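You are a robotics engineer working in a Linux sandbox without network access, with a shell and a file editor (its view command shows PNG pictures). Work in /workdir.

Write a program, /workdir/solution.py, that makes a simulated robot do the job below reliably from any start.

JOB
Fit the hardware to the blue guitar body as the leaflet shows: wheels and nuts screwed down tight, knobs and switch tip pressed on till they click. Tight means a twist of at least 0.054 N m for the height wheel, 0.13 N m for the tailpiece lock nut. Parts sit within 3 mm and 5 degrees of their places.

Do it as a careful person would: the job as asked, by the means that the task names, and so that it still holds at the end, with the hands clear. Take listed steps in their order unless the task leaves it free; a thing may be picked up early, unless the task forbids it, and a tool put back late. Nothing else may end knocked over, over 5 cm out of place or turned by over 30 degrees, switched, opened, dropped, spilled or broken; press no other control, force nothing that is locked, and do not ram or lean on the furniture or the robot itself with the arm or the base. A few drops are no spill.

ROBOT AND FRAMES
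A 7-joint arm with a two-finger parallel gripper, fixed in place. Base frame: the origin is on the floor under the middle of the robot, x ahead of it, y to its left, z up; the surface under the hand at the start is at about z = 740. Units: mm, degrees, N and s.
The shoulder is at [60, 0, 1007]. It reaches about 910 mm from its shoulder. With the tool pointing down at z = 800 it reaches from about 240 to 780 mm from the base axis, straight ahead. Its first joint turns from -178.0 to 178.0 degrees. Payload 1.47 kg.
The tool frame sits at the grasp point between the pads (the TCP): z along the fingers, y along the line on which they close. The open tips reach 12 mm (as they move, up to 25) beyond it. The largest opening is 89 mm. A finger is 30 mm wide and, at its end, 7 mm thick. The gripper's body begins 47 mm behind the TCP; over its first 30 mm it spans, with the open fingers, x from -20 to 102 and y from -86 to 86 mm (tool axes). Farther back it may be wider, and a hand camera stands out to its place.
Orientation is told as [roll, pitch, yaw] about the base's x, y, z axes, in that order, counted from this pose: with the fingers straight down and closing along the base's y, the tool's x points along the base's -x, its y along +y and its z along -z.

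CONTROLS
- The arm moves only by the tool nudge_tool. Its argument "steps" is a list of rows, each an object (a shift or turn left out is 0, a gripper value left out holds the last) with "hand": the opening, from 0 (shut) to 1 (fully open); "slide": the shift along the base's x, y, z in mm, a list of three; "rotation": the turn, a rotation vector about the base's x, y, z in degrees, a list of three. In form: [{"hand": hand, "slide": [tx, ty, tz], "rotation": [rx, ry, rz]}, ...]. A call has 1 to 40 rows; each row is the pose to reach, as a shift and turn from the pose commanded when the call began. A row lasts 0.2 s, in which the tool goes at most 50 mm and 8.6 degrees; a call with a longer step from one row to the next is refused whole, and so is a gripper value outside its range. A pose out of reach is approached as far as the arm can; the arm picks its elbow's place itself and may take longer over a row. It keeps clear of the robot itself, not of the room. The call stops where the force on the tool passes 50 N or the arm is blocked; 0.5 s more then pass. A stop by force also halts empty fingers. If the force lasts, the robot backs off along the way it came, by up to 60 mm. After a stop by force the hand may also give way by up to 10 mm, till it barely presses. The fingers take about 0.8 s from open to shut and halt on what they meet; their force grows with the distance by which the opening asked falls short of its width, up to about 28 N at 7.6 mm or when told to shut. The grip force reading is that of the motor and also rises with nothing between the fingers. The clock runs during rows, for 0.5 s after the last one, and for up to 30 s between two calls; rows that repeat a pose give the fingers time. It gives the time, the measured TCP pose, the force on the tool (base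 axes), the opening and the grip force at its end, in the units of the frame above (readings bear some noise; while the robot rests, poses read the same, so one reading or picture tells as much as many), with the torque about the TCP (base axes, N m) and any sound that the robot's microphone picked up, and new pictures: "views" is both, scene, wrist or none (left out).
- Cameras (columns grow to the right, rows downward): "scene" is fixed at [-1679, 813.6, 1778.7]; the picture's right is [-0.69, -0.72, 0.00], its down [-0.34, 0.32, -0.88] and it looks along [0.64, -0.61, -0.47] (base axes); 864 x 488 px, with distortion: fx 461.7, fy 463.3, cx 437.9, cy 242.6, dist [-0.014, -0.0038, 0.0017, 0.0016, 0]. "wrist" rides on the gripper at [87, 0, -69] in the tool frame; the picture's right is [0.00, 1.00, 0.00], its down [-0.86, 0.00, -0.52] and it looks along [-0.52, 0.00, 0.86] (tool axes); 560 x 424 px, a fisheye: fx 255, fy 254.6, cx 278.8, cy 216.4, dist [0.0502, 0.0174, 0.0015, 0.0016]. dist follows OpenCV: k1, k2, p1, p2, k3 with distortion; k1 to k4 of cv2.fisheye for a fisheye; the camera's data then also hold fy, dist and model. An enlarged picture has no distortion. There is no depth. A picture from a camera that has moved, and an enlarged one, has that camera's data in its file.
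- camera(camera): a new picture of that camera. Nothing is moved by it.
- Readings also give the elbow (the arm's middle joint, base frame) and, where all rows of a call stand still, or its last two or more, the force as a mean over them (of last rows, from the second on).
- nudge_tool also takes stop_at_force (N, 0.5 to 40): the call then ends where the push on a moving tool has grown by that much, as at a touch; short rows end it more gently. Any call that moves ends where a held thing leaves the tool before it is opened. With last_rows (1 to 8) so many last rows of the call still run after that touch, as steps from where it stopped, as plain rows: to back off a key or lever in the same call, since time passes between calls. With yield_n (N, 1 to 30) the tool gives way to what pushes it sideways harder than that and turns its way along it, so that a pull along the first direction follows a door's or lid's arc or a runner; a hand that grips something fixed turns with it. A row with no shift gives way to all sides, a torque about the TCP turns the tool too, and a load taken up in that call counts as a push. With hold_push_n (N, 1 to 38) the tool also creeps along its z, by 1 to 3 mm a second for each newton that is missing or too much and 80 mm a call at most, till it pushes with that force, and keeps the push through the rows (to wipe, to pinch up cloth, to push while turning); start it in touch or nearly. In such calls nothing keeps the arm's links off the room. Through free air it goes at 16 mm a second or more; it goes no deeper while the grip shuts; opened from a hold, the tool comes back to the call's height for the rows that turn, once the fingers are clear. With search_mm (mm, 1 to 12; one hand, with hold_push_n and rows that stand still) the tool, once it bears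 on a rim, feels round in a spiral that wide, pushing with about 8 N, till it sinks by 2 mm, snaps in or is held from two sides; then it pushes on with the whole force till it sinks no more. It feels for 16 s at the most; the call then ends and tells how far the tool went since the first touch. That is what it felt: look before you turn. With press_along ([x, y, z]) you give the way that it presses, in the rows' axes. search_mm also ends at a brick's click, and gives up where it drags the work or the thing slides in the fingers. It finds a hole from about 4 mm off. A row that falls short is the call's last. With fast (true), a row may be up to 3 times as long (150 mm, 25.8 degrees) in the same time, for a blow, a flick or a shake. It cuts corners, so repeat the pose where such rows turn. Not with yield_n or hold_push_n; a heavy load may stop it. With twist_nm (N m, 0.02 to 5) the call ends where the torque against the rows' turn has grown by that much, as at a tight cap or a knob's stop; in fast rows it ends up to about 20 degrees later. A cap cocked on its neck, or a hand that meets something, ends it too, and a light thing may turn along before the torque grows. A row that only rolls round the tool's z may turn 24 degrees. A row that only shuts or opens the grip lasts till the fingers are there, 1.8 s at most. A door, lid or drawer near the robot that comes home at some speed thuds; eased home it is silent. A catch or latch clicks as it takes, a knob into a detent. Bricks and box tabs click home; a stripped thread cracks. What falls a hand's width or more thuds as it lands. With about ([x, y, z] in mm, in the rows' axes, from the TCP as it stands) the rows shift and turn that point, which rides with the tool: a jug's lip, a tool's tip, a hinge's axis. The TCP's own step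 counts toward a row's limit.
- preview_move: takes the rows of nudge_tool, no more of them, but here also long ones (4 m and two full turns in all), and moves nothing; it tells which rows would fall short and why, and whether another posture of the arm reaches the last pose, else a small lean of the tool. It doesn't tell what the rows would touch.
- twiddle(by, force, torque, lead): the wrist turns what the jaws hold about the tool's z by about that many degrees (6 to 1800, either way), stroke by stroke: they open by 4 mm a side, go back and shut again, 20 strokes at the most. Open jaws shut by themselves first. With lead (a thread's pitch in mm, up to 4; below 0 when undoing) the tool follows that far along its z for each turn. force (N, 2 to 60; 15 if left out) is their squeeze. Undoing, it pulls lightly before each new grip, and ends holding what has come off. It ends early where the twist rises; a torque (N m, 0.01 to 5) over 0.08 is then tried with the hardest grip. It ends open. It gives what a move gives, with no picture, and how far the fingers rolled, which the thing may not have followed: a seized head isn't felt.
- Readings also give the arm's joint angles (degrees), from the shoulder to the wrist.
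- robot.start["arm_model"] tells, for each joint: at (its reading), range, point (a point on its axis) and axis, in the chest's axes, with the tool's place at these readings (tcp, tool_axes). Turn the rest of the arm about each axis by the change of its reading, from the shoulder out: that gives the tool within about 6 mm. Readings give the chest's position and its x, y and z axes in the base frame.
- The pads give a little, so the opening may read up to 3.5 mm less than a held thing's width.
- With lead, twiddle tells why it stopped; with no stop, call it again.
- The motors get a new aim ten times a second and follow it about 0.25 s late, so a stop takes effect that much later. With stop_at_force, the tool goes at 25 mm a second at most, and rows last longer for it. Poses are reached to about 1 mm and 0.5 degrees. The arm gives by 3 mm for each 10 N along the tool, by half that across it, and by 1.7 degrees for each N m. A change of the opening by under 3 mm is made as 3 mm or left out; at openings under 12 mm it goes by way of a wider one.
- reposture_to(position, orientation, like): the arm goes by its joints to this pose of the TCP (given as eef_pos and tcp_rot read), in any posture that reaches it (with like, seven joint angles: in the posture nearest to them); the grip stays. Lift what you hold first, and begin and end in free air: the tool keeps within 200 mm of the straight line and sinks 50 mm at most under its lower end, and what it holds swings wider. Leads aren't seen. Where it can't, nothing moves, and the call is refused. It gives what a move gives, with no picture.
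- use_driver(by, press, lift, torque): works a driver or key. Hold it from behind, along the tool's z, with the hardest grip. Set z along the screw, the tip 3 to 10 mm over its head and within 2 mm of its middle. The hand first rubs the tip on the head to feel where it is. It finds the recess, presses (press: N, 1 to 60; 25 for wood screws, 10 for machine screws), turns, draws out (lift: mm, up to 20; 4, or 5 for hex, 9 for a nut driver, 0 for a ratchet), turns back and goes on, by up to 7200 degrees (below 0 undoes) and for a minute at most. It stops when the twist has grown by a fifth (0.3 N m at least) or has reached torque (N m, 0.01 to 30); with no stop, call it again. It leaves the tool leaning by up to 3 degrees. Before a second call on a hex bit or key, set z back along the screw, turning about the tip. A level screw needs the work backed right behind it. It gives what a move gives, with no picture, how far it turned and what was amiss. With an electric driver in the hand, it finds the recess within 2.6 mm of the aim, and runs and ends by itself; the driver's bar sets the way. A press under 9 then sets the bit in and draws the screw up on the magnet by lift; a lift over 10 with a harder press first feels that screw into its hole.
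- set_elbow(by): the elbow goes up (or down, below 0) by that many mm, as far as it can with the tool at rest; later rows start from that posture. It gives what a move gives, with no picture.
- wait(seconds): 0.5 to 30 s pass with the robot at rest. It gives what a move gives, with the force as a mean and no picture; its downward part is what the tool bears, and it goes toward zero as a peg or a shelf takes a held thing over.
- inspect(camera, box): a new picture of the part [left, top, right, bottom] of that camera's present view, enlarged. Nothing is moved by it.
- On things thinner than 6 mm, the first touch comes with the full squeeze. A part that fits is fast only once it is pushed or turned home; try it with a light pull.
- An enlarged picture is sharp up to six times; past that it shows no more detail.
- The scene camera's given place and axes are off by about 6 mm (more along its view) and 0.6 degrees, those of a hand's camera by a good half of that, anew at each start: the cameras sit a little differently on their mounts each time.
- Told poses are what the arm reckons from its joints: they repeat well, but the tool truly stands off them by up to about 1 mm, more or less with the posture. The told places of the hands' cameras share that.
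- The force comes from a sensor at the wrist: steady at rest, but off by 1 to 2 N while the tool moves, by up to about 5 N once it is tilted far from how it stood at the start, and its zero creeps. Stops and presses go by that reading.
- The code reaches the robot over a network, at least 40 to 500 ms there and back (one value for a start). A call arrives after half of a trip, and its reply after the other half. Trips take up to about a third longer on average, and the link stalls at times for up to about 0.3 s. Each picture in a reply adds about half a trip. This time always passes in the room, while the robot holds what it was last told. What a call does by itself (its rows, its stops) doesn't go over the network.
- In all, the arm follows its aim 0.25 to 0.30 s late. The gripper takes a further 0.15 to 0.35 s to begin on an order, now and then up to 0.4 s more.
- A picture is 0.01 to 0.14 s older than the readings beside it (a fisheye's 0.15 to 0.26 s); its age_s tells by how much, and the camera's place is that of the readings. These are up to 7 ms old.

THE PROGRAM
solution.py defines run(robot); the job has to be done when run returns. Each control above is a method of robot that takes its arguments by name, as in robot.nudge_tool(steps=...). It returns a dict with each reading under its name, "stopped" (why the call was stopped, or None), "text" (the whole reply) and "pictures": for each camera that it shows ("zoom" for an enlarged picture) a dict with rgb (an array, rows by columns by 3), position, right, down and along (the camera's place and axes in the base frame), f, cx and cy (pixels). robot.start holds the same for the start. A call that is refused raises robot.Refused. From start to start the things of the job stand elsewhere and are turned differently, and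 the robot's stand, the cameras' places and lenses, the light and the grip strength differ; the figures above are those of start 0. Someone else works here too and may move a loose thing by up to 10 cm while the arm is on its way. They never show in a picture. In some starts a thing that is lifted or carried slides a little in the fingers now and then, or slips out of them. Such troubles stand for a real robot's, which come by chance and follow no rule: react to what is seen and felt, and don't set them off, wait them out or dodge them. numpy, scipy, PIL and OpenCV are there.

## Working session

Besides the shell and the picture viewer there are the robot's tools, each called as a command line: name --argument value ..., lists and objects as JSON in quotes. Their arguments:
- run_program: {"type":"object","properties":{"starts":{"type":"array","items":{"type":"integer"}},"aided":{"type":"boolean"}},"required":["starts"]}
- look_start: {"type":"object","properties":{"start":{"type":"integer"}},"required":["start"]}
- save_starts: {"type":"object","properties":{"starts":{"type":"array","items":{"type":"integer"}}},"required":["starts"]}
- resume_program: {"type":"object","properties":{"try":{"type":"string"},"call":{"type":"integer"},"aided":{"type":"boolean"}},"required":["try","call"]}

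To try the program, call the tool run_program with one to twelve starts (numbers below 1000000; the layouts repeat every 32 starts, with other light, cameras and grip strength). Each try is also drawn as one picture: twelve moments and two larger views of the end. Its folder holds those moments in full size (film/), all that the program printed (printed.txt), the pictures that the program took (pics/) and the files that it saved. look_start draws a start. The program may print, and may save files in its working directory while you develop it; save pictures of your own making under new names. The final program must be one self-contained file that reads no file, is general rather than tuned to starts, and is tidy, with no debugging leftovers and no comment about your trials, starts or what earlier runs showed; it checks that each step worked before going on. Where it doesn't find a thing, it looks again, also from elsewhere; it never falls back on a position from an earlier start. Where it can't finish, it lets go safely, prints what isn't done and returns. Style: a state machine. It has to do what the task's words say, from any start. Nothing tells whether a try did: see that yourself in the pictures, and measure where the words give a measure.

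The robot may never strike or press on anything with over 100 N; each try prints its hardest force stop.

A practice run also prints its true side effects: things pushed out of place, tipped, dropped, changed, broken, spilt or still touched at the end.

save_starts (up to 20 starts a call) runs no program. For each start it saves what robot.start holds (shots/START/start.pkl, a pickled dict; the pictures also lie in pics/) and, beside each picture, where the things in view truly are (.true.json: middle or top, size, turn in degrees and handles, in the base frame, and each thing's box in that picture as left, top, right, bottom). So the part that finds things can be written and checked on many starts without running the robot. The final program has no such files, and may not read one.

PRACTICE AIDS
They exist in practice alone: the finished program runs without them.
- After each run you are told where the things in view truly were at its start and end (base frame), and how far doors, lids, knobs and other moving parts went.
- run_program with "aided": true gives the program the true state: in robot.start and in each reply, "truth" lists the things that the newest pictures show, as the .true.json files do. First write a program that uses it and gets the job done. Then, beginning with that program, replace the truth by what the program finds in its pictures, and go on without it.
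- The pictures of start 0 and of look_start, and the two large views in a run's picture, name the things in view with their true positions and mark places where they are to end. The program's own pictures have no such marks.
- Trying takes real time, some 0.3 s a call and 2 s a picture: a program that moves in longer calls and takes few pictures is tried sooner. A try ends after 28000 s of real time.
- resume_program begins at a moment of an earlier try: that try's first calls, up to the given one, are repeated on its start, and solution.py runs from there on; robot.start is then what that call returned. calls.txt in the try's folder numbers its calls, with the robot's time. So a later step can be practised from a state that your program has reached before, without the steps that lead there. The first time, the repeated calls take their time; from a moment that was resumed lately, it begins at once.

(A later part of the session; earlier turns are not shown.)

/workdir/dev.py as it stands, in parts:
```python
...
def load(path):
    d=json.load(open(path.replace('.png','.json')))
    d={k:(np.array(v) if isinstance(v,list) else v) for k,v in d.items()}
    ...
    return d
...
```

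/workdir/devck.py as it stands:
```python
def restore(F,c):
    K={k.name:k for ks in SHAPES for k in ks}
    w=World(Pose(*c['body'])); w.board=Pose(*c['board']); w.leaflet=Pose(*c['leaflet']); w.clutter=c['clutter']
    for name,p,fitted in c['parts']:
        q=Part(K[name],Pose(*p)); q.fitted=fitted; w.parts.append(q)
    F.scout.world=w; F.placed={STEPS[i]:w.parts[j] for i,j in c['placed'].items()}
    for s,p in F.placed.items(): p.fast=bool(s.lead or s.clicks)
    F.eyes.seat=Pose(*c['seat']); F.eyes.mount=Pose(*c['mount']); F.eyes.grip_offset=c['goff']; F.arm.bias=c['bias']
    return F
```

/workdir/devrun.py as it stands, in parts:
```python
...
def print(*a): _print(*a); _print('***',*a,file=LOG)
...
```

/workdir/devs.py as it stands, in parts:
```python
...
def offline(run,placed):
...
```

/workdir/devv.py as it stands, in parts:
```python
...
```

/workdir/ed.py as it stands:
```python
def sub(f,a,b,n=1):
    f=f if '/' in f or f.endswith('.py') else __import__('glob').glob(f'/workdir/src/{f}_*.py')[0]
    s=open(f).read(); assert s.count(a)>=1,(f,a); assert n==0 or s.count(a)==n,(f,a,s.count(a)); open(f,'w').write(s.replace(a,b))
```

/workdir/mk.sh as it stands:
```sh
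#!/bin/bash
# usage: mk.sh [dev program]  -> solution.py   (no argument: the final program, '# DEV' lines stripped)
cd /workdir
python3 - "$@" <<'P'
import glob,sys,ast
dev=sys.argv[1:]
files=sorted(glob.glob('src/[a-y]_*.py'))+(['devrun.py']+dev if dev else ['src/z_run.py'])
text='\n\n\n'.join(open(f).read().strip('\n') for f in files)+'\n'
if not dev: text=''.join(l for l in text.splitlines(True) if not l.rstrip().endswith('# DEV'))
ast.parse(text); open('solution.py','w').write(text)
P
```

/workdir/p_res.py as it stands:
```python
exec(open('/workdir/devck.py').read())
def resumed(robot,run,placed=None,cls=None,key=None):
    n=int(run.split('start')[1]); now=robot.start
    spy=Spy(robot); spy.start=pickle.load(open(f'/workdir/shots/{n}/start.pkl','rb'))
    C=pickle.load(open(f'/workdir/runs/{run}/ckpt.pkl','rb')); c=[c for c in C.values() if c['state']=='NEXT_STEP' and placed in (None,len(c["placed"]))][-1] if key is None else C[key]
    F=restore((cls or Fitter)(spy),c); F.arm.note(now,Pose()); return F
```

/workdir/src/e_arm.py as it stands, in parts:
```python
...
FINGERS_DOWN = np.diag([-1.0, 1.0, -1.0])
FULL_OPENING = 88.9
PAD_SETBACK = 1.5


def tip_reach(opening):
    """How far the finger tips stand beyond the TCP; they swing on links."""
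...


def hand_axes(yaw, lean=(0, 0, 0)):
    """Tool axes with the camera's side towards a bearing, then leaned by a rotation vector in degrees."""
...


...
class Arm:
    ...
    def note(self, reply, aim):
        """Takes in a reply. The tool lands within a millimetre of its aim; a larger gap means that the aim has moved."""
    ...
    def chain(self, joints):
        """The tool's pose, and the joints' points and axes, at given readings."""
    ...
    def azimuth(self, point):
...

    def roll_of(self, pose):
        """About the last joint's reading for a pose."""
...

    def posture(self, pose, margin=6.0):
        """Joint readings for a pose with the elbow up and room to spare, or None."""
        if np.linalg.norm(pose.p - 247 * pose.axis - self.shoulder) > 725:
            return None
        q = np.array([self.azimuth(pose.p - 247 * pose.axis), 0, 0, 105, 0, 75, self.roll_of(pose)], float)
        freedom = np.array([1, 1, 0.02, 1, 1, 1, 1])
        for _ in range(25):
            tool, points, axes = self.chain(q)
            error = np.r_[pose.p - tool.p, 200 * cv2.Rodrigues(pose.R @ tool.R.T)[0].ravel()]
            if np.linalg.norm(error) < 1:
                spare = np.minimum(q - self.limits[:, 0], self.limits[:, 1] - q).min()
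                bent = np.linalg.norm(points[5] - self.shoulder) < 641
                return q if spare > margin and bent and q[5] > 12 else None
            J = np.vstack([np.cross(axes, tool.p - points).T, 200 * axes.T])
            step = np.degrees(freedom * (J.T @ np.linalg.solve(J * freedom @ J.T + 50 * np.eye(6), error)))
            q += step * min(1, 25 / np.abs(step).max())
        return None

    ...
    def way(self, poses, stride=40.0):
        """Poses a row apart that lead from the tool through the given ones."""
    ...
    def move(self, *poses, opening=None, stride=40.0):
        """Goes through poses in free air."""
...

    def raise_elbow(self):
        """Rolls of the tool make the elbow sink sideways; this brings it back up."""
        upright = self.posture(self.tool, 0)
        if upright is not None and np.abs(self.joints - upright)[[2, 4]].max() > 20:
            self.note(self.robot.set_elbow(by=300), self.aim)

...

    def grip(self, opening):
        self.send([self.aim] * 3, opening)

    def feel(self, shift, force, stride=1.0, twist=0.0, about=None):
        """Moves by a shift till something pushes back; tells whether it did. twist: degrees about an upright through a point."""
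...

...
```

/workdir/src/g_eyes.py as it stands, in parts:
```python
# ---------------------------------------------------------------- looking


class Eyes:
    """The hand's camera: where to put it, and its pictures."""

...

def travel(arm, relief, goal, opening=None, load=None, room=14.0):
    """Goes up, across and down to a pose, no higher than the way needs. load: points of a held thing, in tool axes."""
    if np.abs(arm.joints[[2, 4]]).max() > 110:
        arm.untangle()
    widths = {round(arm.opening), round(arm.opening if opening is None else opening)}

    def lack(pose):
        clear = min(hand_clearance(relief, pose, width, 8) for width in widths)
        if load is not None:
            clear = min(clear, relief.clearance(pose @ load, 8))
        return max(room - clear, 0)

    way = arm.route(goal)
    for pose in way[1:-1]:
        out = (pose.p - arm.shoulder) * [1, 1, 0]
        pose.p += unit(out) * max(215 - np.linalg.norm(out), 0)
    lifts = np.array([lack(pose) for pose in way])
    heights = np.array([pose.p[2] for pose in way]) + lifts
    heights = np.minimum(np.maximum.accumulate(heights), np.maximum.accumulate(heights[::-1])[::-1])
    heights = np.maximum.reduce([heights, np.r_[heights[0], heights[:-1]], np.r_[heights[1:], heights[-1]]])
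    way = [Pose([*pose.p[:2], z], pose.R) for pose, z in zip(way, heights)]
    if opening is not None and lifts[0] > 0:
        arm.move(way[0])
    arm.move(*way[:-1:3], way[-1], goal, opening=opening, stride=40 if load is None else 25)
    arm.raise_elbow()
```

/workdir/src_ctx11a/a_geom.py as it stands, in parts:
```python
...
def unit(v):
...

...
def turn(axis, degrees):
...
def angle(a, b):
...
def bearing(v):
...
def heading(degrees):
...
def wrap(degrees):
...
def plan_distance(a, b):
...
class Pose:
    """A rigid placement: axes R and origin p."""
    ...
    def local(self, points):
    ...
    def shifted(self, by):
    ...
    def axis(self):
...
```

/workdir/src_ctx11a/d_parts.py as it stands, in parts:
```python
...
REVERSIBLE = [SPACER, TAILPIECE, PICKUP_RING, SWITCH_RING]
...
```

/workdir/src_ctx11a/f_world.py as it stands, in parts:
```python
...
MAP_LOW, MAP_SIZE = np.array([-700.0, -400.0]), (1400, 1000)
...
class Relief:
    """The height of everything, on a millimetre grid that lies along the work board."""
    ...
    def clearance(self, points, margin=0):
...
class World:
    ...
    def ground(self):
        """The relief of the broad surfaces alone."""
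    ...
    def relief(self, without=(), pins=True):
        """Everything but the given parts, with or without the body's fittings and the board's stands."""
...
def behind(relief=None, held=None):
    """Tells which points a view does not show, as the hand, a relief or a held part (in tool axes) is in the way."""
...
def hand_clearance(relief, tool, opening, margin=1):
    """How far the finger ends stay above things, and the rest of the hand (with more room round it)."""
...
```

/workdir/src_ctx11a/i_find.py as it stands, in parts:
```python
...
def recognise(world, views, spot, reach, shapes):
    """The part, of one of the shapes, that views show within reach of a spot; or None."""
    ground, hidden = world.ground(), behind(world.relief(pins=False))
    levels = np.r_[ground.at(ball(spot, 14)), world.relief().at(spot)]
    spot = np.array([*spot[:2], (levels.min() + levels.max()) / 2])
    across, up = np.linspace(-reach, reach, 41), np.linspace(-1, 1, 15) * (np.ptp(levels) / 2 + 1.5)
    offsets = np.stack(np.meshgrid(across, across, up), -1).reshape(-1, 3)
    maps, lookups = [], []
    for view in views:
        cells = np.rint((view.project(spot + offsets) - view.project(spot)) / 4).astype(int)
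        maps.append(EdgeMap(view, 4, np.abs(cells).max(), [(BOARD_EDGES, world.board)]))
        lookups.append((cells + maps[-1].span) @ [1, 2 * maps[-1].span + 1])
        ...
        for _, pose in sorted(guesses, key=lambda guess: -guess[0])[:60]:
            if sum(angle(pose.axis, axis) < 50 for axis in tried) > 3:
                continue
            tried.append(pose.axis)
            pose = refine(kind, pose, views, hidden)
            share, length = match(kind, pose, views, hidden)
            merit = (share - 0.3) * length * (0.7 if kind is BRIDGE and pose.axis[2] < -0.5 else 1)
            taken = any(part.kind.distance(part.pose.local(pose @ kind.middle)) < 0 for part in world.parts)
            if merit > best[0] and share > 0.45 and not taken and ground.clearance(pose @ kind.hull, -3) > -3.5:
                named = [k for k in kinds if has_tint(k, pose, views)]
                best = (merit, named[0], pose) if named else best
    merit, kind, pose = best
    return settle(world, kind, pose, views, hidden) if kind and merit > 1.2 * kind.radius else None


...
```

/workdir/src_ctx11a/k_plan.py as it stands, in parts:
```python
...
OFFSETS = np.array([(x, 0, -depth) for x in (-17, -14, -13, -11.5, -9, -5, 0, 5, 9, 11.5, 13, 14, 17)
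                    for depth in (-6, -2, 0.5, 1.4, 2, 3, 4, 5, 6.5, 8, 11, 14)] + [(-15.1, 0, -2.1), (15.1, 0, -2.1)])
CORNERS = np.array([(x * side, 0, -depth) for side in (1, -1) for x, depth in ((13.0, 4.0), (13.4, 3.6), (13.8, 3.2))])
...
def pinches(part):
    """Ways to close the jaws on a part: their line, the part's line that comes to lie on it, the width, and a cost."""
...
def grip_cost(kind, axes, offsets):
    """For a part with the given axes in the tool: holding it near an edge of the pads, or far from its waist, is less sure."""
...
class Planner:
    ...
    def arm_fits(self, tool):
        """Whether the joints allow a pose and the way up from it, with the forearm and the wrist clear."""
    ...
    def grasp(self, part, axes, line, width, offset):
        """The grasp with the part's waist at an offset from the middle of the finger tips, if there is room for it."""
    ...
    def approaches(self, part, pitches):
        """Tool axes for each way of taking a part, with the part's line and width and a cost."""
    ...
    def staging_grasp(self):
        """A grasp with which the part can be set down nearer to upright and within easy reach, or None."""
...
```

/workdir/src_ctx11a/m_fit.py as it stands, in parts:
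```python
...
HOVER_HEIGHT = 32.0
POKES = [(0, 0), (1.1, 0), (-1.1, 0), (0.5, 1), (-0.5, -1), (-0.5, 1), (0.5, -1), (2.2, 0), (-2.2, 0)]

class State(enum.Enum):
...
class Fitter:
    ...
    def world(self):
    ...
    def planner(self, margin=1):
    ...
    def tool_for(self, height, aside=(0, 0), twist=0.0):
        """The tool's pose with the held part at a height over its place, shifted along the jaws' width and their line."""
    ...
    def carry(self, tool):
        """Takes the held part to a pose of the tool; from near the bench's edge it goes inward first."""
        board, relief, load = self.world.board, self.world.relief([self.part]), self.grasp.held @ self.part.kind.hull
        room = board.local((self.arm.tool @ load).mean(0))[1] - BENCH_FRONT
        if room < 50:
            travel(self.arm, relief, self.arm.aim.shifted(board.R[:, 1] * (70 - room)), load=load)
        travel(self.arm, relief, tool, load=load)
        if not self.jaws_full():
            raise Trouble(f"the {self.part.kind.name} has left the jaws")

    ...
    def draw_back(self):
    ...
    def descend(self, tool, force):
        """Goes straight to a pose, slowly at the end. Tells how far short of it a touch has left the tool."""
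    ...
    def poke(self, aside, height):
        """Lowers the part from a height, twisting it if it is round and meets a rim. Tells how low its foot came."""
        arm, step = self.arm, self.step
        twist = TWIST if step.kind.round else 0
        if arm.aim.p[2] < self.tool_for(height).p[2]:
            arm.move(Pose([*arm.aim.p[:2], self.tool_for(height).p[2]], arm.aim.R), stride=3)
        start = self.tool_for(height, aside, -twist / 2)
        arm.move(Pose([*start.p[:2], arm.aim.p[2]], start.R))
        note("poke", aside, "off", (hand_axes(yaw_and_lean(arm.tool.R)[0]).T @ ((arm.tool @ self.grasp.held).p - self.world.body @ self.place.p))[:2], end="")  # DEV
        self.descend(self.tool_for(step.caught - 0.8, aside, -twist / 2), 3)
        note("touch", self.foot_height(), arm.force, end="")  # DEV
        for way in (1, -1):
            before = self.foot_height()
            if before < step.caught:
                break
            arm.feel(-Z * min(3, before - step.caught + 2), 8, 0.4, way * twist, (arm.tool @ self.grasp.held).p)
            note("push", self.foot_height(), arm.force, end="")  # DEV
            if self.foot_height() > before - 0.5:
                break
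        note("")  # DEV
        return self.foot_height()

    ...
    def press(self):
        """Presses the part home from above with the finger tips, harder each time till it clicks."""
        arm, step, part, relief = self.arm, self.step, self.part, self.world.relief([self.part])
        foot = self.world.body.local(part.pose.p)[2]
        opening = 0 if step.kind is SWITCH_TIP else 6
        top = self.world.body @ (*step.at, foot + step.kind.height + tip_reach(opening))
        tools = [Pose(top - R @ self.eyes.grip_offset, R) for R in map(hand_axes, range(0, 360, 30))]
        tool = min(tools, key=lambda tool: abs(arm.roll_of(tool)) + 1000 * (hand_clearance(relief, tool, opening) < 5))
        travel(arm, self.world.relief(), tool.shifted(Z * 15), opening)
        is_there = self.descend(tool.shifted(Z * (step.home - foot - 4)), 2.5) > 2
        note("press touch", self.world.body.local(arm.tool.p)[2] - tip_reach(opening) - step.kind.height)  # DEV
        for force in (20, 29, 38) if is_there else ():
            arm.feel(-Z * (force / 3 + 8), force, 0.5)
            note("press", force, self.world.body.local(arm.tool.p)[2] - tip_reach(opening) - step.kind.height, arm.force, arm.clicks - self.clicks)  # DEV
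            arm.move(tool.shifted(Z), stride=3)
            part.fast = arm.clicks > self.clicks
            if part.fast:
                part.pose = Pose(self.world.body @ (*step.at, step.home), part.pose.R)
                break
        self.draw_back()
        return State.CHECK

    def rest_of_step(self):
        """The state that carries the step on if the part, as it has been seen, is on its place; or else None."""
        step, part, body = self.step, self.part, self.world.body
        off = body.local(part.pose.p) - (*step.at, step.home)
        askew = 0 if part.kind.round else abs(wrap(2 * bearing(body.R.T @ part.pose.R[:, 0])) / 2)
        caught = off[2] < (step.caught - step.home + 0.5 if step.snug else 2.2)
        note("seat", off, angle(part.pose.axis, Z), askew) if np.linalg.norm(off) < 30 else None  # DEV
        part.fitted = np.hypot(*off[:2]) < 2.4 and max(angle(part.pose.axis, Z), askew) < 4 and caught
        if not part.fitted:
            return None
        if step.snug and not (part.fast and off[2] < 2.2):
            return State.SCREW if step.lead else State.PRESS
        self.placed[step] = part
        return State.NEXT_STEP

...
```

```bash
cd /workdir && cat > e2.py <<'E'
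from ed import sub
import re
s=open('src/e_arm.py').read()
a=s.index('    def raise_elbow(self):'); b=s.index('    def grip(self, opening):')
s=s[:a]+'''    def reach(self, pose):
        """Makes a short move in free air, and makes it again if the tool lands beside the pose."""
        for _ in range(3):
            self.move(pose, stride=3)
            if np.abs(self.tool.p - pose.p).max() < 0.65:
                break
            self.aim = Pose(self.tool.p, self.aim.R)

    def raise_elbow(self):
        """Rolls of the tool make the elbow sink sideways; this brings it back up."""
        upright = self.posture(self.tool, 0)
        if upright is not None and np.abs(self.joints - upright)[[2, 4]].max() > 20 and abs(self.joints[2]) < 90:
            self.note(self.robot.set_elbow(by=300), self.aim)

    def untangle(self):
        """If the joints have strayed from their usual posture, lifts the hand and turns them back, step by step."""
        self.raise_elbow()
        usual = self.posture(self.tool, 0)
        if usual is not None and np.abs(self.joints - usual).max() < 90:
            return
        with contextlib.suppress(Trouble):
            self.move(Pose([*self.tool.p[:2], max(self.tool.p[2], self.shoulder[2] - 40)], self.tool.R))
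        rest = REST + [wrap(self.joints[0] + self.joints[2]), 0, 0, 0, 0, 0, 0]
        raised = np.where([0, 1, 0, 1, 0, 0, 0], rest, self.joints)
        for joints in [*np.linspace(self.joints, raised, 3)[1:], *np.linspace(raised, rest, 6)[1:]]:
            pose = self.chain(joints)[0]
            angles = Rotation.from_matrix(pose.R @ FINGERS_DOWN.T).as_euler("xyz", degrees=True)
            with contextlib.suppress(self.robot.Refused):
                self.note(self.robot.reposture_to(position=pose.p.tolist(), orientation=angles.tolist(), like=joints.tolist()), pose)

'''+s[b:]
open('src/e_arm.py','w').write(s)
sub('e','''PAD_SETBACK = 1.5
''','''PAD_SETBACK = 1.5
REST = np.array([0.0, 0, 0, 105, 0, 75, 0])
''')
sub('e','''        q = np.array([self.azimuth(pose.p - 247 * pose.axis), 0, 0, 105, 0, 75, self.roll_of(pose)], float)
''','''        q = REST + [self.azimuth(pose.p - 247 * pose.axis), 0, 0, 0, 0, 0, self.roll_of(pose)]
''')
sub('g','''def travel(arm, relief, goal, opening=None, load=None, room=14.0):
    """Goes up, across and down to a pose, no higher than the way needs. load: points of a held thing, in tool axes."""
    if np.abs(arm.joints[[2, 4]]).max() > 110:
''','''def travel(arm, relief, goal, opening=None, load=None, land=True):
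    """Goes up, across and (to land) down to a pose, no higher than the way needs. load: points of a held thing, in tool axes."""
    if abs(arm.joints[2]) > 90 or arm.joints[5] < 0:
''')
sub('g','max(room - clear, 0)','max(HEADROOM - clear, 0)')
sub('g','''arm.move(*way[:-1:3], way[-1], goal, opening''','''arm.move(*way[:-1:3], way[-1], goal if land else way[-1], opening''')
sub('g','''# ---------------------------------------------------------------- looking

''','''# ---------------------------------------------------------------- looking

HEADROOM = 14.0

''')
sub('m','''self.arm.aim.shifted(board.R[:, 1] * (70 - room)), load=load)''','''self.arm.aim.shifted(board.R[:, 1] * (70 - room)), load=load, land=False)''')
E
./py e2.py; grep -n "room=" src/*.py | head; sed -n 1,8p src/g_eyes.py; grep -h "poke" runs/038_start{198,204,206,201,192}/log.txt | cut -c1-150 | head -5; for r in runs/038_start*; do awk '/HOVER switch tip/{f=1} f&&/poke|lowered|press|\*\*\*/{print FILENAME": "$0}' $r/log.txt | cut -c6-190; done
```

```text
# ---------------------------------------------------------------- looking

HEADROOM = 14.0


class Eyes:
    """The hand's camera: where to put it, and its pictures."""

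  poke (0, 0) off [0.34 0.1 ]  touch 22.39 [-0.3  0.6  0.2]  
  poke (0, 0) off [-0.33  0.14]  touch 25.39 [-0.8  0.   0.1]  push 22.49 [-0.5  0.4 -0.2]  
  poke (0, 0) off [-0.44  0.13]  touch 15.71 [-0.7  0.3  0.2]  
  poke (0, 0) off [-0.55  0.17]  touch 15.09 [-0.1  0.5  0.1]  
  poke (0, 0) off [0.75 0.23]  touch 21.92 [ 0.1  0.6 -0.9]  
038_start192/log.txt:   poke (0, 0) off [0.58 0.08]  touch 22.28 [ 0.1 -0.1  1.5]  push 20.24 [1.  0.6 3.4]  push 17.37 [ 0.5 -0.3  3.9]  
038_start192/log.txt:   lowered 17.33 room 6.00 [0.8 1.  1.7]
038_start192/log.txt:   press touch 16.93
038_start192/log.txt:   press 20 11.33 [-2.8 -5.5 15.8] 1
038_start193/log.txt:   poke (0, 0) off [0.32 0.38]  touch 20.88 [-0.1 -0.2 -0.5]  push 19.52 [1.4 1.8 1. ]  push 18.56 [ 0.5 -1.   3.8]  
038_start193/log.txt:   lowered 17.28 room 7.50 [0.4 0.7 0.3]
038_start193/log.txt:   press touch 17.30
038_start193/log.txt:   press 20 11.70 [-0.6 -0.9  0.9] 1
038_start195/log.txt:   poke (0, 0) off [ 0.43 -0.38]  touch 19.63 [-0.4 -0.4  2.8]  push 17.37 [-2.1  0.5  2.7]  
038_start195/log.txt:   lowered 17.03 room 6.00 [-0.6 -0.7  0.5]
038_start195/log.txt:   press touch 17.02
038_start195/log.txt:   press 20 11.12 [-4.5 -0.5 16.1] 1
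038_start196/log.txt:   poke (0, 0) off [-0.58 -0.31]  touch 21.61 [ 1.9  1.  -1.2]  push 19.75 [1.8 2.3 1.7]  push 18.95 [2.1 1.7 2.7]  
038_start196/log.txt:   lowered 17.75 room 7.50 [ 2.6  1.9 -0.9]
038_start196/log.txt:   press touch 17.38
038_start196/log.txt:   press 20 10.98 [-0.6 -1.4 11.6] 1
038_start197/log.txt:   poke (0, 0) off [ 0.26 -0.49]  touch 22.05 [ 0.6 -0.1  0.9]  push 20.39 [ 2.  -2.7  2.5]  push 17.97 [-0.8 -3.8  4.8]  
038_start197/log.txt:   lowered 17.68 room 6.50 [ 0.7 -0.2 -0.3]
038_start197/log.txt:   press touch 17.28
038_start197/log.txt:   press 20 11.18 [-2.  -6.  13.8] 1
038_start198/log.txt:   poke (0, 0) off [ 0.41 -0.23]  touch 22.08 [-0.5  0.9  0.5]  push 21.75 [-0.6  0.6  0.1]  
038_start198/log.txt:   poke (1.1, 0) off [2.47 1.25]  touch 21.68 [-0.5  0.8  0.5]  push 21.52 [1.6 1.  5.1]  
038_start198/log.txt:   poke (-1.1, 0) off [-1.44  0.56]  touch 19.58 [-0.3  0.6  0.8]  push 19.05 [ 1.  -1.7  3. ]  
038_start198/log.txt:   lowered 17.79 room 8.00 [ 0.6  0.2 -1.4]
038_start198/log.txt:   press touch 7.47
038_start198/log.txt:   check 0.12 3  check 0.14 3*** The switch tip does not sit at its place
038_start198/log.txt: *** Trouble in PICK: the hand did not come away freely (stopped in row 5: the force on the tool changed by as much as was asked; the commanded pose now lies on the
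038_start198/log.txt: *** Trouble in PICK: the hand did not come away freely (stopped in row 4: the force on the tool changed by as much as was asked; the commanded pose now lies on the
038_start198/log.txt: *** Trouble in PICK: the hand did not come away freely (stopped in row 5: the force on the tool changed by as much as was asked; the commanded pose now lies on the
038_start198/log.txt: *** Trouble in PICK: the hand did not come away freely (stopped in row 4: the force on the tool changed by as much as was asked; the commanded pose now lies on the
038_start198/log.txt:   poke (0, 0) off [-0.14  0.02]  touch 21.46 [-0.6 -0.1 -0.2]  push 19.76 [-2.4 -0.2  0.6]  push 17.67 [-0.4 -1.2  2.5]  
038_start198/log.txt:   lowered 17.30 room 6.50 [-0.2  0.5 -0.4]
038_start198/log.txt:   press touch 17.07
038_start198/log.txt:   press 20 11.17 [-4.  -4.2 14.9] 1
038_start199/log.txt:   poke (0, 0) off [ 0.73 -0.05]  touch 21.80 [-0.7 -1.4  0.4]  push 19.98 [-2.   0.9  3. ]  push 17.48 [-2.5  0.2  3.8]  
038_start199/log.txt:   lowered 17.44 room 5.00 [-0.9  0.2  1.1]
038_start199/log.txt:   press touch 17.17
038_start199/log.txt:   press 20 11.17 [-2.6 -5.2 15.8] 1
038_start200/log.txt:   poke (0, 0) off [0.25 0.17]  touch 22.09 [ 0.5 -0.2  1.5]  push 21.76 [ 0.6 -0.5  0.7]  
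038_start200/log.txt:   poke (1.1, 0) off [1.81 0.38]  touch 21.73 [ 0.8 -0.5  1.2]  push 21.73 [ 0.7 -0.1  1.2]  
038_start200/log.txt:   poke (-1.1, 0) off [-0.26  0.2 ]  touch 19.59 [ 0.6 -0.3  1.6]  push 19.37 [ 0.3 -1.3  3.9]  
038_start200/log.txt:   lowered 16.89 room 8.00 [ 0.3 -0.4  0.2]
038_start200/log.txt:   press touch 17.09
038_start200/log.txt:   press 20 11.29 [-2.6 -5.7 15.5] 1
038_start201/log.txt:   poke (0, 0) off [-0.03 -0.33]  touch 21.96 [ 0.3 -0.3  0.3]  push 21.81 [ 2.  -0.5  5.6]  
038_start201/log.txt:   poke (1.1, 0) off [-1.46  0.25]  touch 20.93 [-1.7 -1.6  1.6]  push 19.53 [ 1.6 -3.5  3.2]  push 17.97 [-4.3 -4.8  5.4]  
038_start201/log.txt:   lowered 17.35 room 6.50 [-0.6 -2.7  0.7]
038_start201/log.txt:   press touch 17.50
038_start201/log.txt:   press 20 11.40 [-4.7 -3.1 14.3] 1
038_start204/log.txt:   poke (0, 0) off [-0.2   0.15]  touch 21.90 [1.5 0.  1.1]  push 21.81 [2.3 0.7 2.4]  
038_start204/log.txt:   poke (1.1, 0) off [1.99 0.4 ]  touch 21.56 [1.1 0.  0.6]  push 21.62 [ 1.5 -0.9  5.9]  
038_start204/log.txt:   poke (-1.1, 0) off [-1.02 -0.12]  touch 19.05 [3.3 0.7 3.6]  
038_start204/log.txt:   lowered 18.05 room 8.00 [ 2.5  0.5 -1.3]
038_start204/log.txt:   press touch 20.60
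038_start204/log.txt:   press 20 6.30 [0.5 0.1 0.5] 0
038_start204/log.txt:   press 29 6.00 [-3.1  0.  10.8] 0
038_start204/log.txt:   press 38 6.20 [-9.3 -0.4 26.5] 0
038_start204/log.txt: *** Trouble in PRESS: the arm did not get where it was sent (None)
038_start204/log.txt:   check 0.13 3  check 0.14 3*** The switch tip does not sit at its place
038_start204/log.txt:   poke (0, 0) off [0.51 0.07]  touch 22.15 [ 1.1 -0.1  1. ]  push 19.83 [-1.6 -0.9  3.5]  push 17.76 [-0.9  0.9  3.8]  
038_start204/log.txt:   lowered 17.58 room 6.50 [ 1.  -0.1  0.6]
038_start204/log.txt:   press touch 17.60
038_start204/log.txt:   press 20 11.50 [-5.8 -0.5 16.4] 1
038_start206/log.txt: *** Trouble in HOVER: the arm did not get where it was sent (None)
038_start206/log.txt: *** Trouble in RESTAGE: the arm did not get where it was sent (None)
038_start206/log.txt: *** Trouble in RESTAGE: the arm did not get where it was sent (None)
038_start206/log.txt: *** Trouble in RESTAGE: the arm did not get where it was sent (None)
038_start206/log.txt: *** Trouble in RESTAGE: the arm did not get where it was sent (None)
038_start206/log.txt: *** Trouble in RESTAGE: the arm did not get where it was sent (None)
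038_start206/log.txt: *** Trouble in RESTAGE: the arm did not get where it was sent (None)
038_start206/log.txt: *** Trouble in RESTAGE: the arm did not get where it was sent (None)
038_start206/log.txt: *** Trouble in RESTAGE: the arm did not get where it was sent (None)
038_start206/log.txt: *** Trouble in RESTAGE: the arm did not get where it was sent (None)
038_start206/log.txt: *** Trouble in RESTAGE: the switch tip has left the jaws
038_start206/log.txt:   poke (0, 0) off [-0.43 -0.29]  touch 22.31 [-0.7  0.4  0.1]  push 19.74 [-2.3  1.9  2.4]  push 17.98 [-0.6  1.5  2.5]  
038_start206/log.txt:   lowered 17.68 room 6.50 [-0.4  0.8  0. ]
038_start206/log.txt:   press touch 17.40
038_start206/log.txt:   press 20 11.41 [-7.1  1.  14.2] 1
```

```bash
cd /workdir && cat > e3.py <<'E'
from ed import sub
sub('m','''        if arm.aim.p[2] < self.tool_for(height).p[2]:
            arm.move(Pose([*arm.aim.p[:2], self.tool_for(height).p[2]], arm.aim.R), stride=3)
        start = self.tool_for(height, aside, -twist / 2)
        arm.move(Pose([*start.p[:2], arm.aim.p[2]], start.R))
''','''        start = self.tool_for(height, aside, -twist / 2)
        if arm.tool.p[2] < start.p[2]:
            arm.reach(Pose([*arm.tool.p[:2], start.p[2]], arm.aim.R))
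        arm.reach(Pose([*start.p[:2], arm.tool.p[2]], start.R))
''')
sub('m','POKES = [(0, 0), (1.1, 0), (-1.1, 0), (0.5, 1), (-0.5, -1), (-0.5, 1), (0.5, -1), (2.2, 0), (-2.2, 0)]','POKES = [(0, 0), (-1.1, 0), (1.1, 0), (-0.5, -1), (0.5, 1), (-0.5, 1), (0.5, -1), (-2.2, 0), (2.2, 0)]')
s=open('src/m_fit.py').read()
a=s.index('        is_there = self.descend'); b=s.index('    def rest_of_step')
s=s[:a]+'''        lowest = tool.p[2] + step.home - foot - 2.5
        self.descend(Pose([*tool.p[:2], lowest - 1.5], tool.R), 2.5)
        note("press touch", self.world.body.local(arm.tool.p)[2] - tip_reach(opening) - step.kind.height)  # DEV
        for force in (20, 29, 38):
            if part.fast or arm.tool.p[2] < lowest:
                break
            arm.feel(-Z * (force / 3 + 8), force, 0.5)
            note("press", force, self.world.body.local(arm.tool.p)[2] - tip_reach(opening) - step.kind.height, arm.force, arm.clicks - self.clicks)  # DEV
            part.fast = arm.clicks > self.clicks
            arm.move(tool.shifted(Z) if part.fast or arm.tool.p[2] > lowest else arm.aim, stride=3)
        if part.fast:
            part.pose = Pose(self.world.body @ (*step.at, step.home), part.pose.R)
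        self.draw_back()
        return State.CHECK

'''+s[b:]
open('src/m_fit.py','w').write(s)
E
./py e3.py; grep -h "press " runs/038_start*/log.txt | grep -v touch | awk '{print $2, int($3*2)/2, $NF}' | sort | uniq -c
```

```text
      1 20 10.5 1
      8 20 11 1
      2 20 11.5 1
     11 20 2 1
     17 20 2.5 1
      6 20 3 0
      3 20 3 1
      7 20 3.5 0
      1 20 6 0
      2 29 1.5 1
     11 29 2 1
      1 29 6 0
      1 38 6 0
```

```bash
cd /workdir && cat > e4.py <<'E'
from ed import sub
sub('m','''        for force in (20, 29, 38):
            if part.fast or arm.tool.p[2] < lowest:
                break
''','''        for force in (20, 29, 38) if arm.tool.p[2] > lowest else ():
''')
sub('m','''            part.fast = arm.clicks > self.clicks
            arm.move(tool.shifted(Z) if part.fast or arm.tool.p[2] > lowest else arm.aim, stride=3)
''','''            part.fast, is_gone = arm.clicks > self.clicks, arm.tool.p[2] < lowest
            arm.move(tool.shifted(Z), stride=3)
            if part.fast or is_gone:
                break
''')
sub('i','''            if merit > best[0] and share > 0.45 and not taken and ground.clearance''','''            taken |= kind not in REVERSIBLE and pose.axis[2] < 0.5 and pins.clearance(pose @ kind.middle[None]) < 0
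            if merit > best[0] and share > 0.45 and not taken and ground.clearance''')
sub('i','''    ground, hidden = world.ground(), behind(world.relief(pins=False))
    levels''','''    ground, pins, hidden = world.ground(), world.relief(world.parts), behind(world.relief(pins=False))
    levels''')
sub('m','''        caught = off[2] < (step.caught''','''        caught = -3 < off[2] < (step.caught''')
E
./py e4.py; grep -h "seat" runs/038_start*/log.txt | sed 's/.*seat \[//; s/\].*//' | awk '{print $3}' | sort -n | sed -n '1,3p;$p'; sed -n '/SEARCH gold/,$p' runs/038_start205/log.txt | head -5; grep -n -A12 "CHECK black humb" runs/038_start205/log.txt | cut -c1-200 | head -60
```

```text
-7.31
-0.6
-0.52
4.04
156:[565 1861s] CHECK black humbucker
157-  check 0.89 3  seat [-0.2  -0.01  0.58] 0.08 0.23
158-  plan [-510.5  210.7    0.4] T0 true [ 0.3 -0.7 -0.1] 0
159-*** Trouble in PLAN: there is no room to take the gold humbucker
160-[572 1872s] RECOVER gold humbucker
161-  plan [-510.3  210.8    0.4] T0 true [ 0.2 -0.5 -0.1] 0
162-*** Trouble in PLAN: there is no room to take the gold humbucker
163-[578 1884s] RECOVER gold humbucker
164-  plan [-510.5  210.7    0.4] T0 true [ 0.3 -0.7 -0.1] 0
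165-*** Trouble in PLAN: there is no room to take the gold humbucker
166-[584 1894s] RECOVER gold humbucker
167-  plan [-510.4  210.5    0.4] T0 true [ 0.4 -0.6 -0.1] 0
168-*** Trouble in PLAN: there is no room to take the gold humbucker
```

```bash
cd /workdir && grep "found" runs/038_start205/log.txt runs/030_start173/log.txt | grep humb; cat t_why.py | head -40; cat > t_205.py <<'E'
from devs import *
F=offline('038_start205',9); w=F.world; p=F.part
print(w.board.local(p.centre),p.centre,plan_distance(p.centre,F.arm.shoulder),F.arm.azimuth(p.centre),bearing(p.pose.R[:,1]), 'leaflet',w.board.local(w.leaflet.p))
arm=F.arm
print(arm.points,arm.limits)
for pitch in (40,50,60,65,70,75,80):
    best=0
    for r in range(780,1100,5):
        az=30; R=turn(np.cross(heading(az),Z),pitch)@hand_axes(az)
        if arm.posture(Pose(np.r_[(arm.shoulder+r*heading(az))[:2],760],R),3) is not None: best=r
    print(pitch,best,[hand_clearance(Relief(w.board,np.full(MAP_SIZE[::-1],745,np.float32)),Pose([400,0,760],turn(np.cross(heading(az),Z),pitch)@hand_axes(az+k)),46,0) for k in (0,180)])
E
./py t_205.py
```

```text
runs/038_start205/log.txt:  found black humbucker [-256.    41.4   13.2] T0
runs/038_start205/log.txt:  found gold humbucker [-510.5  210.7    0.4] T0
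runs/030_start173/log.txt:  found gold humbucker [-471.5  168.1    7.6] T24
runs/030_start173/log.txt:  found black humbucker [-254.4   41.7   14.1] T0
from t_mc import *
for seed in map(int,sys.argv[1:]):
    n,w,arm,eyes,k,st,p,mode,gap=make(seed); P=Planner(arm,eyes,w,p,st,[],0)
    print(seed,k.name,mode,w.board.local(p.centre).round(1),'leaflet',w.leaflet.local(p.centre).round(0),'shoulder',w.board.local(arm.shoulder).round())
    C=collections.Counter(); best=[]
    for axes,line,width,cost in P.approaches(p,range(-60,61,10)):
        held=axes.T@swing(line,axes[:,1])@p.pose.R; gc=grip_cost(k,held,OFFSETS)
        for off in OFFSETS[gc<np.inf]:
            waist=p.pose@(Z*k.waist); tool=Pose(waist-axes@(off+Z*tip_reach(width)),axes)
            op=width+5; ends,rest=hand_points(round(op))
            e=P.relief.clearance(tool@ends,0)
            if e<.5: C['ends']+=1; continue
            pts=tool@rest; c=pts[:,2]-P.relief.at(pts,3)-1.5
            if c.min()<.5:
                i=c.argmin(); b=w.board.local(pts[i]); C['rest '+('leaflet' if b[1]>195 else 'body')]+=1; best.append((c.min(),rest[i].round(),b.round(),angle(tool.axis,-Z),off,P.arm_fits(tool))); continue
            if abs(arm.roll_of(tool))>172: C['roll']+=1; continue
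            if plan_distance(tool.p,arm.shoulder)<200: C['near']+=1; continue
            if arm.posture(tool,3) is None: C['posture']+=1; continue
            if arm.posture(tool.shifted(Z*70),1.5) is None: C['posture up']+=1; continue
            if not P.arm_fits(tool): C['forearm']+=1; continue
            C['ok']+=1
    print(C)
    for b in sorted([b for b in best if b[-1]],key=lambda b:-b[0])[:4]: print('  ',*b)
[-510.52  210.73    0.39] [796.75 495.68 753.11] 888.0421920012379 33.92768774613066 -173.05681980712413 leaflet [ 38.96 200.41 -13.  ]
[[  59.9     0.02 1007.1 ]
 [  59.9     0.02 1007.1 ]
 [  15.18 -195.29 1220.9 ]
 [  64.98 -189.67 1236.5 ]
 [ 399.94  -88.74 1266.3 ]
 [ 399.94  -88.74 1266.3 ]
 [ 469.02  -56.91 1169.3 ]] [[-175.  175.]
 [-116.  118.]
 [-175.  175.]
 [  -3.  181.]
 [-175.  175.]
 [ -95.  178.]
 [-175.  175.]]
40 845 [np.float64(-13.124508716049377), np.float64(-16.060247361569395)]
50 0 [np.float64(-12.226170441199997), np.float64(-34.42551554303009)]
60 0 [np.float64(-10.500578754603339), np.float64(-51.334591186199646)]
65 0 [np.float64(-9.343004301254268), np.float64(-59.080335976124275)]
70 0 [np.float64(-10.907850486451366), np.float64(-66.27370058406666)]
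75 0 [np.float64(-18.73092814680524), np.float64(-72.85993916188806)]
80 0 [np.float64(-26.308708982395956), np.float64(-78.78892645713188)]
```

```bash
cd /workdir && cat > t_205.py <<'E'
from devs import *
F=offline('038_start205',9); w=F.world; p=F.part; arm=F.arm
for j4 in (10,20,25,30,40,50): 
    q=REST.copy(); q[3]=j4; print(j4,np.linalg.norm(arm.chain(q)[1][5]-arm.shoulder))
def ik(pose):
    q=REST+[arm.azimuth(pose.p-247*pose.axis),30,0,-30,0,-30,arm.roll_of(pose)]
    freedom=np.array([1,1,.02,1,1,1,1])
    for _ in range(80):
        tool,points,axes=arm.chain(q); error=np.r_[pose.p-tool.p,200*cv2.Rodrigues(pose.R@tool.R.T)[0].ravel()]
        if np.linalg.norm(error)<1: return q,np.linalg.norm(points[5]-arm.shoulder)
        J=np.vstack([np.cross(axes,tool.p-points).T,200*axes.T]); step=np.degrees(freedom*(J.T@np.linalg.solve(J*freedom@J.T+50*np.eye(6),error))); q+=step*min(1,25/np.abs(step).max())
for pitch in (30,35,40,45,50,55,60):
  for lim in (641,652):
    best=None
    for r in range(780,900,3):
        az=30; R=turn(np.cross(heading(az),Z),pitch)@hand_axes(az)
        pose=Pose(np.r_[(arm.shoulder+r*heading(az))[:2],768],R); s=ik(pose)
        if s is not None and s[1]<lim: best=(r,s[0].round(),round(np.linalg.norm(pose.p-247*pose.axis-arm.shoulder)))
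    print(pitch,lim,best)
E
./py t_205.py; python3 - <<'E'
import json,glob
for f in glob.glob('/workdir/shots/205/pics/*.true.json')+glob.glob('/workdir/shots/13/pics/*.true.json'):
    T=json.load(open(f)); T=T if isinstance(T,list) else T.get('things',T)
    print(f,[(t['name'],t['centre']) for t in T if 'gold' in t['name']])
E
```

```text
10 644.7332400594657
20 648.6133786235985
25 648.7152895342144
30 647.5907035730814
40 641.6731579726737
50 630.9067233724925
30 641 (825, array([30., 74.,  0., 43.,  0., 32., -0.]), 702)
30 652 (834, array([30., 81.,  0., 30.,  0., 38., -0.]), 711)
35 641 (840, array([30., 77.,  0., 41.,  0., 27., -0.]), 699)
35 652 (846, array([30., 82.,  0., 32.,  0., 31., -0.]), 705)
40 641 (849, array([30., 78.,  0., 43.,  0., 19., -0.]), 692)
40 652 (858, array([30., 85.,  0., 29.,  0., 26., -0.]), 701)
45 641 (858, array([30., 80.,  0., 41.,  0., 13., -0.]), 686)
45 652 (867, array([30., 90.,  0., 24.,  0., 21., -0.]), 695)
50 641 (864, array([30., 83.,  0., 41.,  0.,  7., -0.]), 680)
50 652 (870, array([30., 87.,  0., 33.,  0., 10., -0.]), 686)
55 641 (867, array([30., 85.,  0., 41.,  0., -0., -0.]), 672)
55 652 (873, array([30., 89.,  0., 32.,  0.,  4., -0.]), 678)
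60 641 (867, array([30., 86.,  0., 42., -0., -8., -0.]), 663)
60 652 (873, array([30., 91.,  0., 32., -0., -3., -0.]), 669)
/workdir/shots/205/pics/000_wrist.true.json [('gold humbucker', [755.0, 458.0, 760.0])]
/workdir/shots/205/pics/000_scene.true.json [('gold humbucker', [755.0, 458.0, 760.0])]
/workdir/shots/13/pics/000_wrist.true.json [('gold humbucker', [755.0, 458.0, 760.0])]
/workdir/shots/13/pics/000_scene.true.json [('gold humbucker', [755.0, 458.0, 760.0])]
```

```bash
cd /workdir && cat > t_205.py <<'E'
from devs import *
F=offline('038_start205',9); w=F.world; p=F.part; arm=F.arm; k=p.kind
P=F.planner(0)
import types
src=open('src/e_arm.py').read()
for lim in (641,646):
  G=dict(globals()); exec(src.replace('< 641',f'< {lim}'),G); arm.posture=types.MethodType(G['Arm'].posture,arm); P.reachable={}
  out=[]
  for jaws,line,width,cost in pinches(p):
    for pitch in range(-60,61,5):
        fingers=turn(jaws,pitch)@unit(jaws*jaws[2]-Z); axes=np.column_stack([np.cross(jaws,fingers),jaws,fingers])
        if np.linalg.norm(p.centre-60*fingers-247*fingers-arm.shoulder)>735: continue
        for x in (-30,-24,-17,-9,0,9,17,24,30):
            for depth in (-26,-20,-14,-6,2):
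                off=np.array([x,0,-depth]); tool=Pose(p.pose@(Z*k.waist)-axes@(off+Z*tip_reach(width)),axes)
                if hand_clearance(P.relief,tool,width+5,0)>.5 and P.arm_fits(tool):
                    held=axes.T@p.pose.R; steps=np.array(list(itertools.product(np.linspace(-1,1,9),repeat=3)))
                    X_,_,Z_=(off+steps*np.r_[k.half,k.height/2-2]@held.T).T
                    out.append((np.minimum(15-np.abs(X_),-Z_-1.5).max().round(1),pitch,width,x,depth,grip_cost(k,held,off[None])[0].round(1)))
  print(lim,len(out),[tuple(map(float,o)) for o in sorted(out)[::-1][:6]])
E
./py t_205.py
```

```text
641 10 [(13.9, 60.0, 37.9, 9.0, -20.0, inf), (8.3, 60.0, 37.9, 9.0, -26.0, inf), (7.5, 55.0, 37.9, 17.0, -26.0, inf), (7.5, 55.0, 37.9, 9.0, -26.0, inf), (7.1, 60.0, 37.9, 0.0, -20.0, inf), (7.1, 60.0, 37.9, 0.0, -26.0, inf)]
646 32 [(13.9, 60.0, 37.9, 9.0, -20.0, inf), (13.2, 60.0, 37.9, 0.0, -6.0, 14.9), (13.0, 55.0, 37.9, 9.0, -14.0, 34.1), (13.0, 55.0, 37.9, 9.0, -20.0, inf), (11.5, 60.0, 37.9, 0.0, -14.0, 31.5), (10.0, 50.0, 37.9, 9.0, -20.0, inf)]
```

```bash
cd /workdir && cat > e5.py <<'E'
from ed import sub
sub('e','self.shoulder) < 641','self.shoulder) < 647 - 0.4 * margin')
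E
./py e5.py; cat > t_205.py <<'E'
from devs import *
F=offline('038_start205',9); w=F.world; p=F.part; arm=F.arm; k=p.kind
t=time.time(); g=F.planner(0).staging_grasp(); print(g and (g.tool.p,angle(g.tool.axis,-Z),g.held.p,arm.posture(g.tool,0)),time.time()-t)
C=pickle.load(open('runs/038_start205/ckpt.pkl','rb')); print([(k,len(c['placed'])) for k,c in C.items()])
E
./py t_205.py; sed -n 570,573p runs/038_start205/calls.txt | cut -c1-150
cat > x_205.py <<'E'
def run(robot):
    F=resumed(robot,'038_start205',9); F.run(State.NEXT_STEP)
E
./mk.sh p_res.py x_205.py
```

```text
None 0.2961299419403076
[(48, 0), (209, 0), (238, 1), (269, 2), (315, 3), (363, 4), (412, 5), (462, 6), (502, 7), (550, 8), (572, 9)]
570 1867.8 s inspect
571 1871.8 s nudge_tool
572 1872.1 s inspect
573 1879.0 s nudge_tool
```

```bash
cd /workdir && cat > t_205.py <<'E'
from devs import *
F=offline('038_start205',9); w=F.world; p=F.part; arm=F.arm; k=p.kind
P=F.planner(0)
for axes,line,width,cost in P.approaches(p,range(-60,61,10)):
    print(angle(axes[:,2],-Z),width,cost)
    for off in OFFSETS[(OFFSETS[:,2]>5)]:
        tool=Pose(p.pose@(Z*k.waist)-axes@(off+F.eyes.grip_offset+Z*tip_reach(width)),axes)
        q=arm.posture(tool,3)
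        if q is not None: print('  ',off,hand_clearance(P.relief,tool,width+5,0).round(1),q.round(),arm.posture(tool.shifted(Z*70),1.5),P.arm_fits(tool),P.grasp(p,axes,line,width,off) is not None, np.linalg.norm(arm.chain(q)[1][5]-arm.shoulder))
E
./py t_205.py
```

```text
60.000000000133106 37.9 30.446286334391072
50.00000000023066 37.9 27.521578500039006
50.00000000023066 37.9 20.858670839689086
60.000000000133106 37.9 23.93396300533702
```

```bash
cd /workdir && sed -i 's/for depth in (-6, -2, 0.5/for depth in (-14, -6, -2, 0.5/' src/k_plan.py && ./py t_205.py | head -20; cat > t_205b.py <<'E'
from devs import *
F=offline('038_start205',9); w=F.world; p=F.part; arm=F.arm; k=p.kind
t=time.time(); g=F.planner(0).staging_grasp(); print(g and (g.tool.p,angle(g.tool.axis,-Z),g.held.p,arm.posture(g.tool,0),angle((g.refuge@g.held).axis,Z),angle(g.refuge.axis,-Z)),time.time()-t)
E
./py t_205b.py; ./mk.sh p_res.py x_205.py
```

```text
60.000000000133106 37.9 30.446286334391072
   [-17.   0.  14.] -62.0 [ 39.  82.  -2.  38. -80.  26. -82.] [ 38.89  70.6   -1.7   48.36 -78.29  26.56 -84.61] True False 643.3724641826469
   [-14.   0.  14.] -59.4 [ 39.  82.  -2.  37. -79.  26. -83.] [ 38.82  70.72  -1.69  47.85 -77.57  26.59 -85.47] True False 643.7675696900836
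   [-13.   0.  14.] -58.5 [ 39.  82.  -2.  37. -79.  26. -83.] [ 38.8   70.76  -1.68  47.68 -77.32  26.61 -85.75] True False 643.9002398719679
   [-11.5   0.   14. ] -57.2 [ 39.  83.  -2.  37. -79.  26. -84.] [ 38.77  70.83  -1.68  47.42 -76.95  26.63 -86.18] True False 644.1000993972041
   [-9.  0. 14.] -55.0 [ 39.  83.  -2.  36. -78.  26. -85.] [ 38.72  70.95  -1.66  46.97 -76.33  26.67 -86.91] True False 644.4353246204047
   [-5.  0. 14.] -51.6 [ 39.  83.  -2.  35. -77.  26. -86.] [ 38.64  71.15  -1.65  46.23 -75.32  26.75 -88.09] True False 644.9764480645857
   [ 0.  0. 14.] -47.2 [ 38.  83.  -2.  34. -75.  27. -88.] [ 38.54  71.44  -1.62  45.25 -74.03  26.87 -89.6 ] True False 645.6585453526332
50.00000000023066 37.9 27.521578500039006
50.00000000023066 37.9 20.858670839689086
60.000000000133106 37.9 23.93396300533702
   [ 0.  0. 14.] 6.4 [ 38.  83.  -2.  35. -76.  26.  93.] [ 38.48  71.34  -1.63  45.41 -74.12  26.71  90.48] True True 645.5067865780792
   [ 5.  0. 14.] 2.1 [ 38.  83.  -2.  36. -77.  26.  94.] [ 38.57  71.05  -1.65  46.39 -75.41  26.59  91.98] True True 644.8218734243933
   [ 9.  0. 14.] -1.4 [ 39.  83.  -2.  37. -78.  26.  96.] [ 38.65  70.85  -1.67  47.12 -76.43  26.51  93.17] True False 644.279116105669
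   [11.5  0.  14. ] -3.5 [ 39.  82.  -2.  37. -79.  26.  96.] [ 38.71  70.73  -1.68  47.57 -77.05  26.47  93.89] True False 643.9430666309356
   [13.  0. 14.] -4.8 [ 39.  82.  -2.  37. -79.  26.  97.] [ 38.74  70.67  -1.69  47.83 -77.42  26.45  94.33] True False 643.7427702094903
   [14.  0. 14.] -5.7 [ 39.  82.  -2.  38. -80.  26.  97.] [ 38.76  70.62  -1.69  48.   -77.66  26.43  94.61] True False 643.6098296340574
   [17.  0. 14.] -8.3 [ 39.  82.  -2.  38. -80.  26.  98.] [ 38.82  70.5   -1.71  48.5  -78.39  26.4   95.47] True False 643.213999202515
(array([761.44, 491.34, 767.77]), 60.000000000133106, array([-6.26, -0.04, 44.69]), array([ 38.45,  82.82,  -1.95,  35.69, -77.1 ,  26.31,  94.32]), 6.00006217832545, 54.00000000025993) 0.3270094394683838
```

resume_program --try "038_start205" --call 572 --aided true

```text
start 205: the program ran to its end; ended at 2778 s after 390 calls; force stops 0; side effects: none; picture: runs/042_start205/film.png
truly, at the start (base frame, mm): gold humbucker middle [755.0, 458.0, 760.0], turned 97.0 degrees; pickup ring middle [586.0, 390.0, 764.0], turned -90.0 degrees; black humbucker middle [628.0, 240.0, 766.0], turned 71.0 degrees; pickup ring middle [586.0, 310.0, 764.0], turned -90.0 degrees; saddle bridge middle [685.0, 424.0, 760.0], turned -163.0 degrees; tailpiece middle [390.0, 240.0, 745.0], turned -1.0 degrees; tailpiece spacer middle [518.0, -290.0, 765.0], turned -90.0 degrees; tailpiece spacer middle [518.0, -345.0, 765.0], turned -90.0 degrees; switch ring middle [486.0, -415.0, 762.0], turned -90.0 degrees; height wheel middle [461.0, -290.0, 764.0], turned -90.0 degrees; tailpiece lock nut middle [398.0, -356.0, 745.0], turned 172.0 degrees; height wheel middle [461.0, -345.0, 764.0], turned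 -90.0 degrees; tailpiece lock nut middle [505.0, -254.0, 758.0], turned -145.0 degrees; amber speed knob middle [575.0, -283.0, 760.0], turned 175.0 degrees; amber speed knob middle [737.0, -295.0, 760.0], turned -81.0 degrees; black speed knob middle [733.0, -250.0, 760.0], turned -12.0 degrees
truly, at the end (base frame, mm): gold humbucker middle [587.0, 77.0, 794.0], turned 90.0 degrees; pickup ring middle [586.0, 77.0, 800.0], turned -90.0 degrees; black humbucker middle [586.0, -25.0, 794.0], turned 90.0 degrees; pickup ring middle [587.0, -25.0, 800.0], turned -89.0 degrees; saddle bridge middle [587.0, -70.0, 811.0], turned -90.0 degrees; tailpiece middle [586.0, -113.0, 810.0], turned 90.0 degrees; tailpiece spacer middle [628.0, -113.0, 801.0], turned -106.0 degrees; switch ring middle [671.0, 97.0, 798.0], turned -54.0 degrees; height wheel middle [623.0, -69.0, 801.0], turned -87.0 degrees; tailpiece lock nut middle [545.0, -113.0, 821.0], turned 110.0 degrees; height wheel middle [549.0, -69.0, 801.0], turned -69.0 degrees; tailpiece lock nut middle [627.0, -113.0, 821.0], turned -123.0 degrees; amber speed knob middle [498.0, -85.0, 806.0], turned -154.0 degrees; amber speed knob middle [510.0, -137.0, 806.0], turned -67.0 degrees; black speed knob middle [458.0, -115.0, 806.0], turned -142.0 degrees; black speed knob middle [474.0, -167.0, 806.0], turned -30.0 degrees
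```

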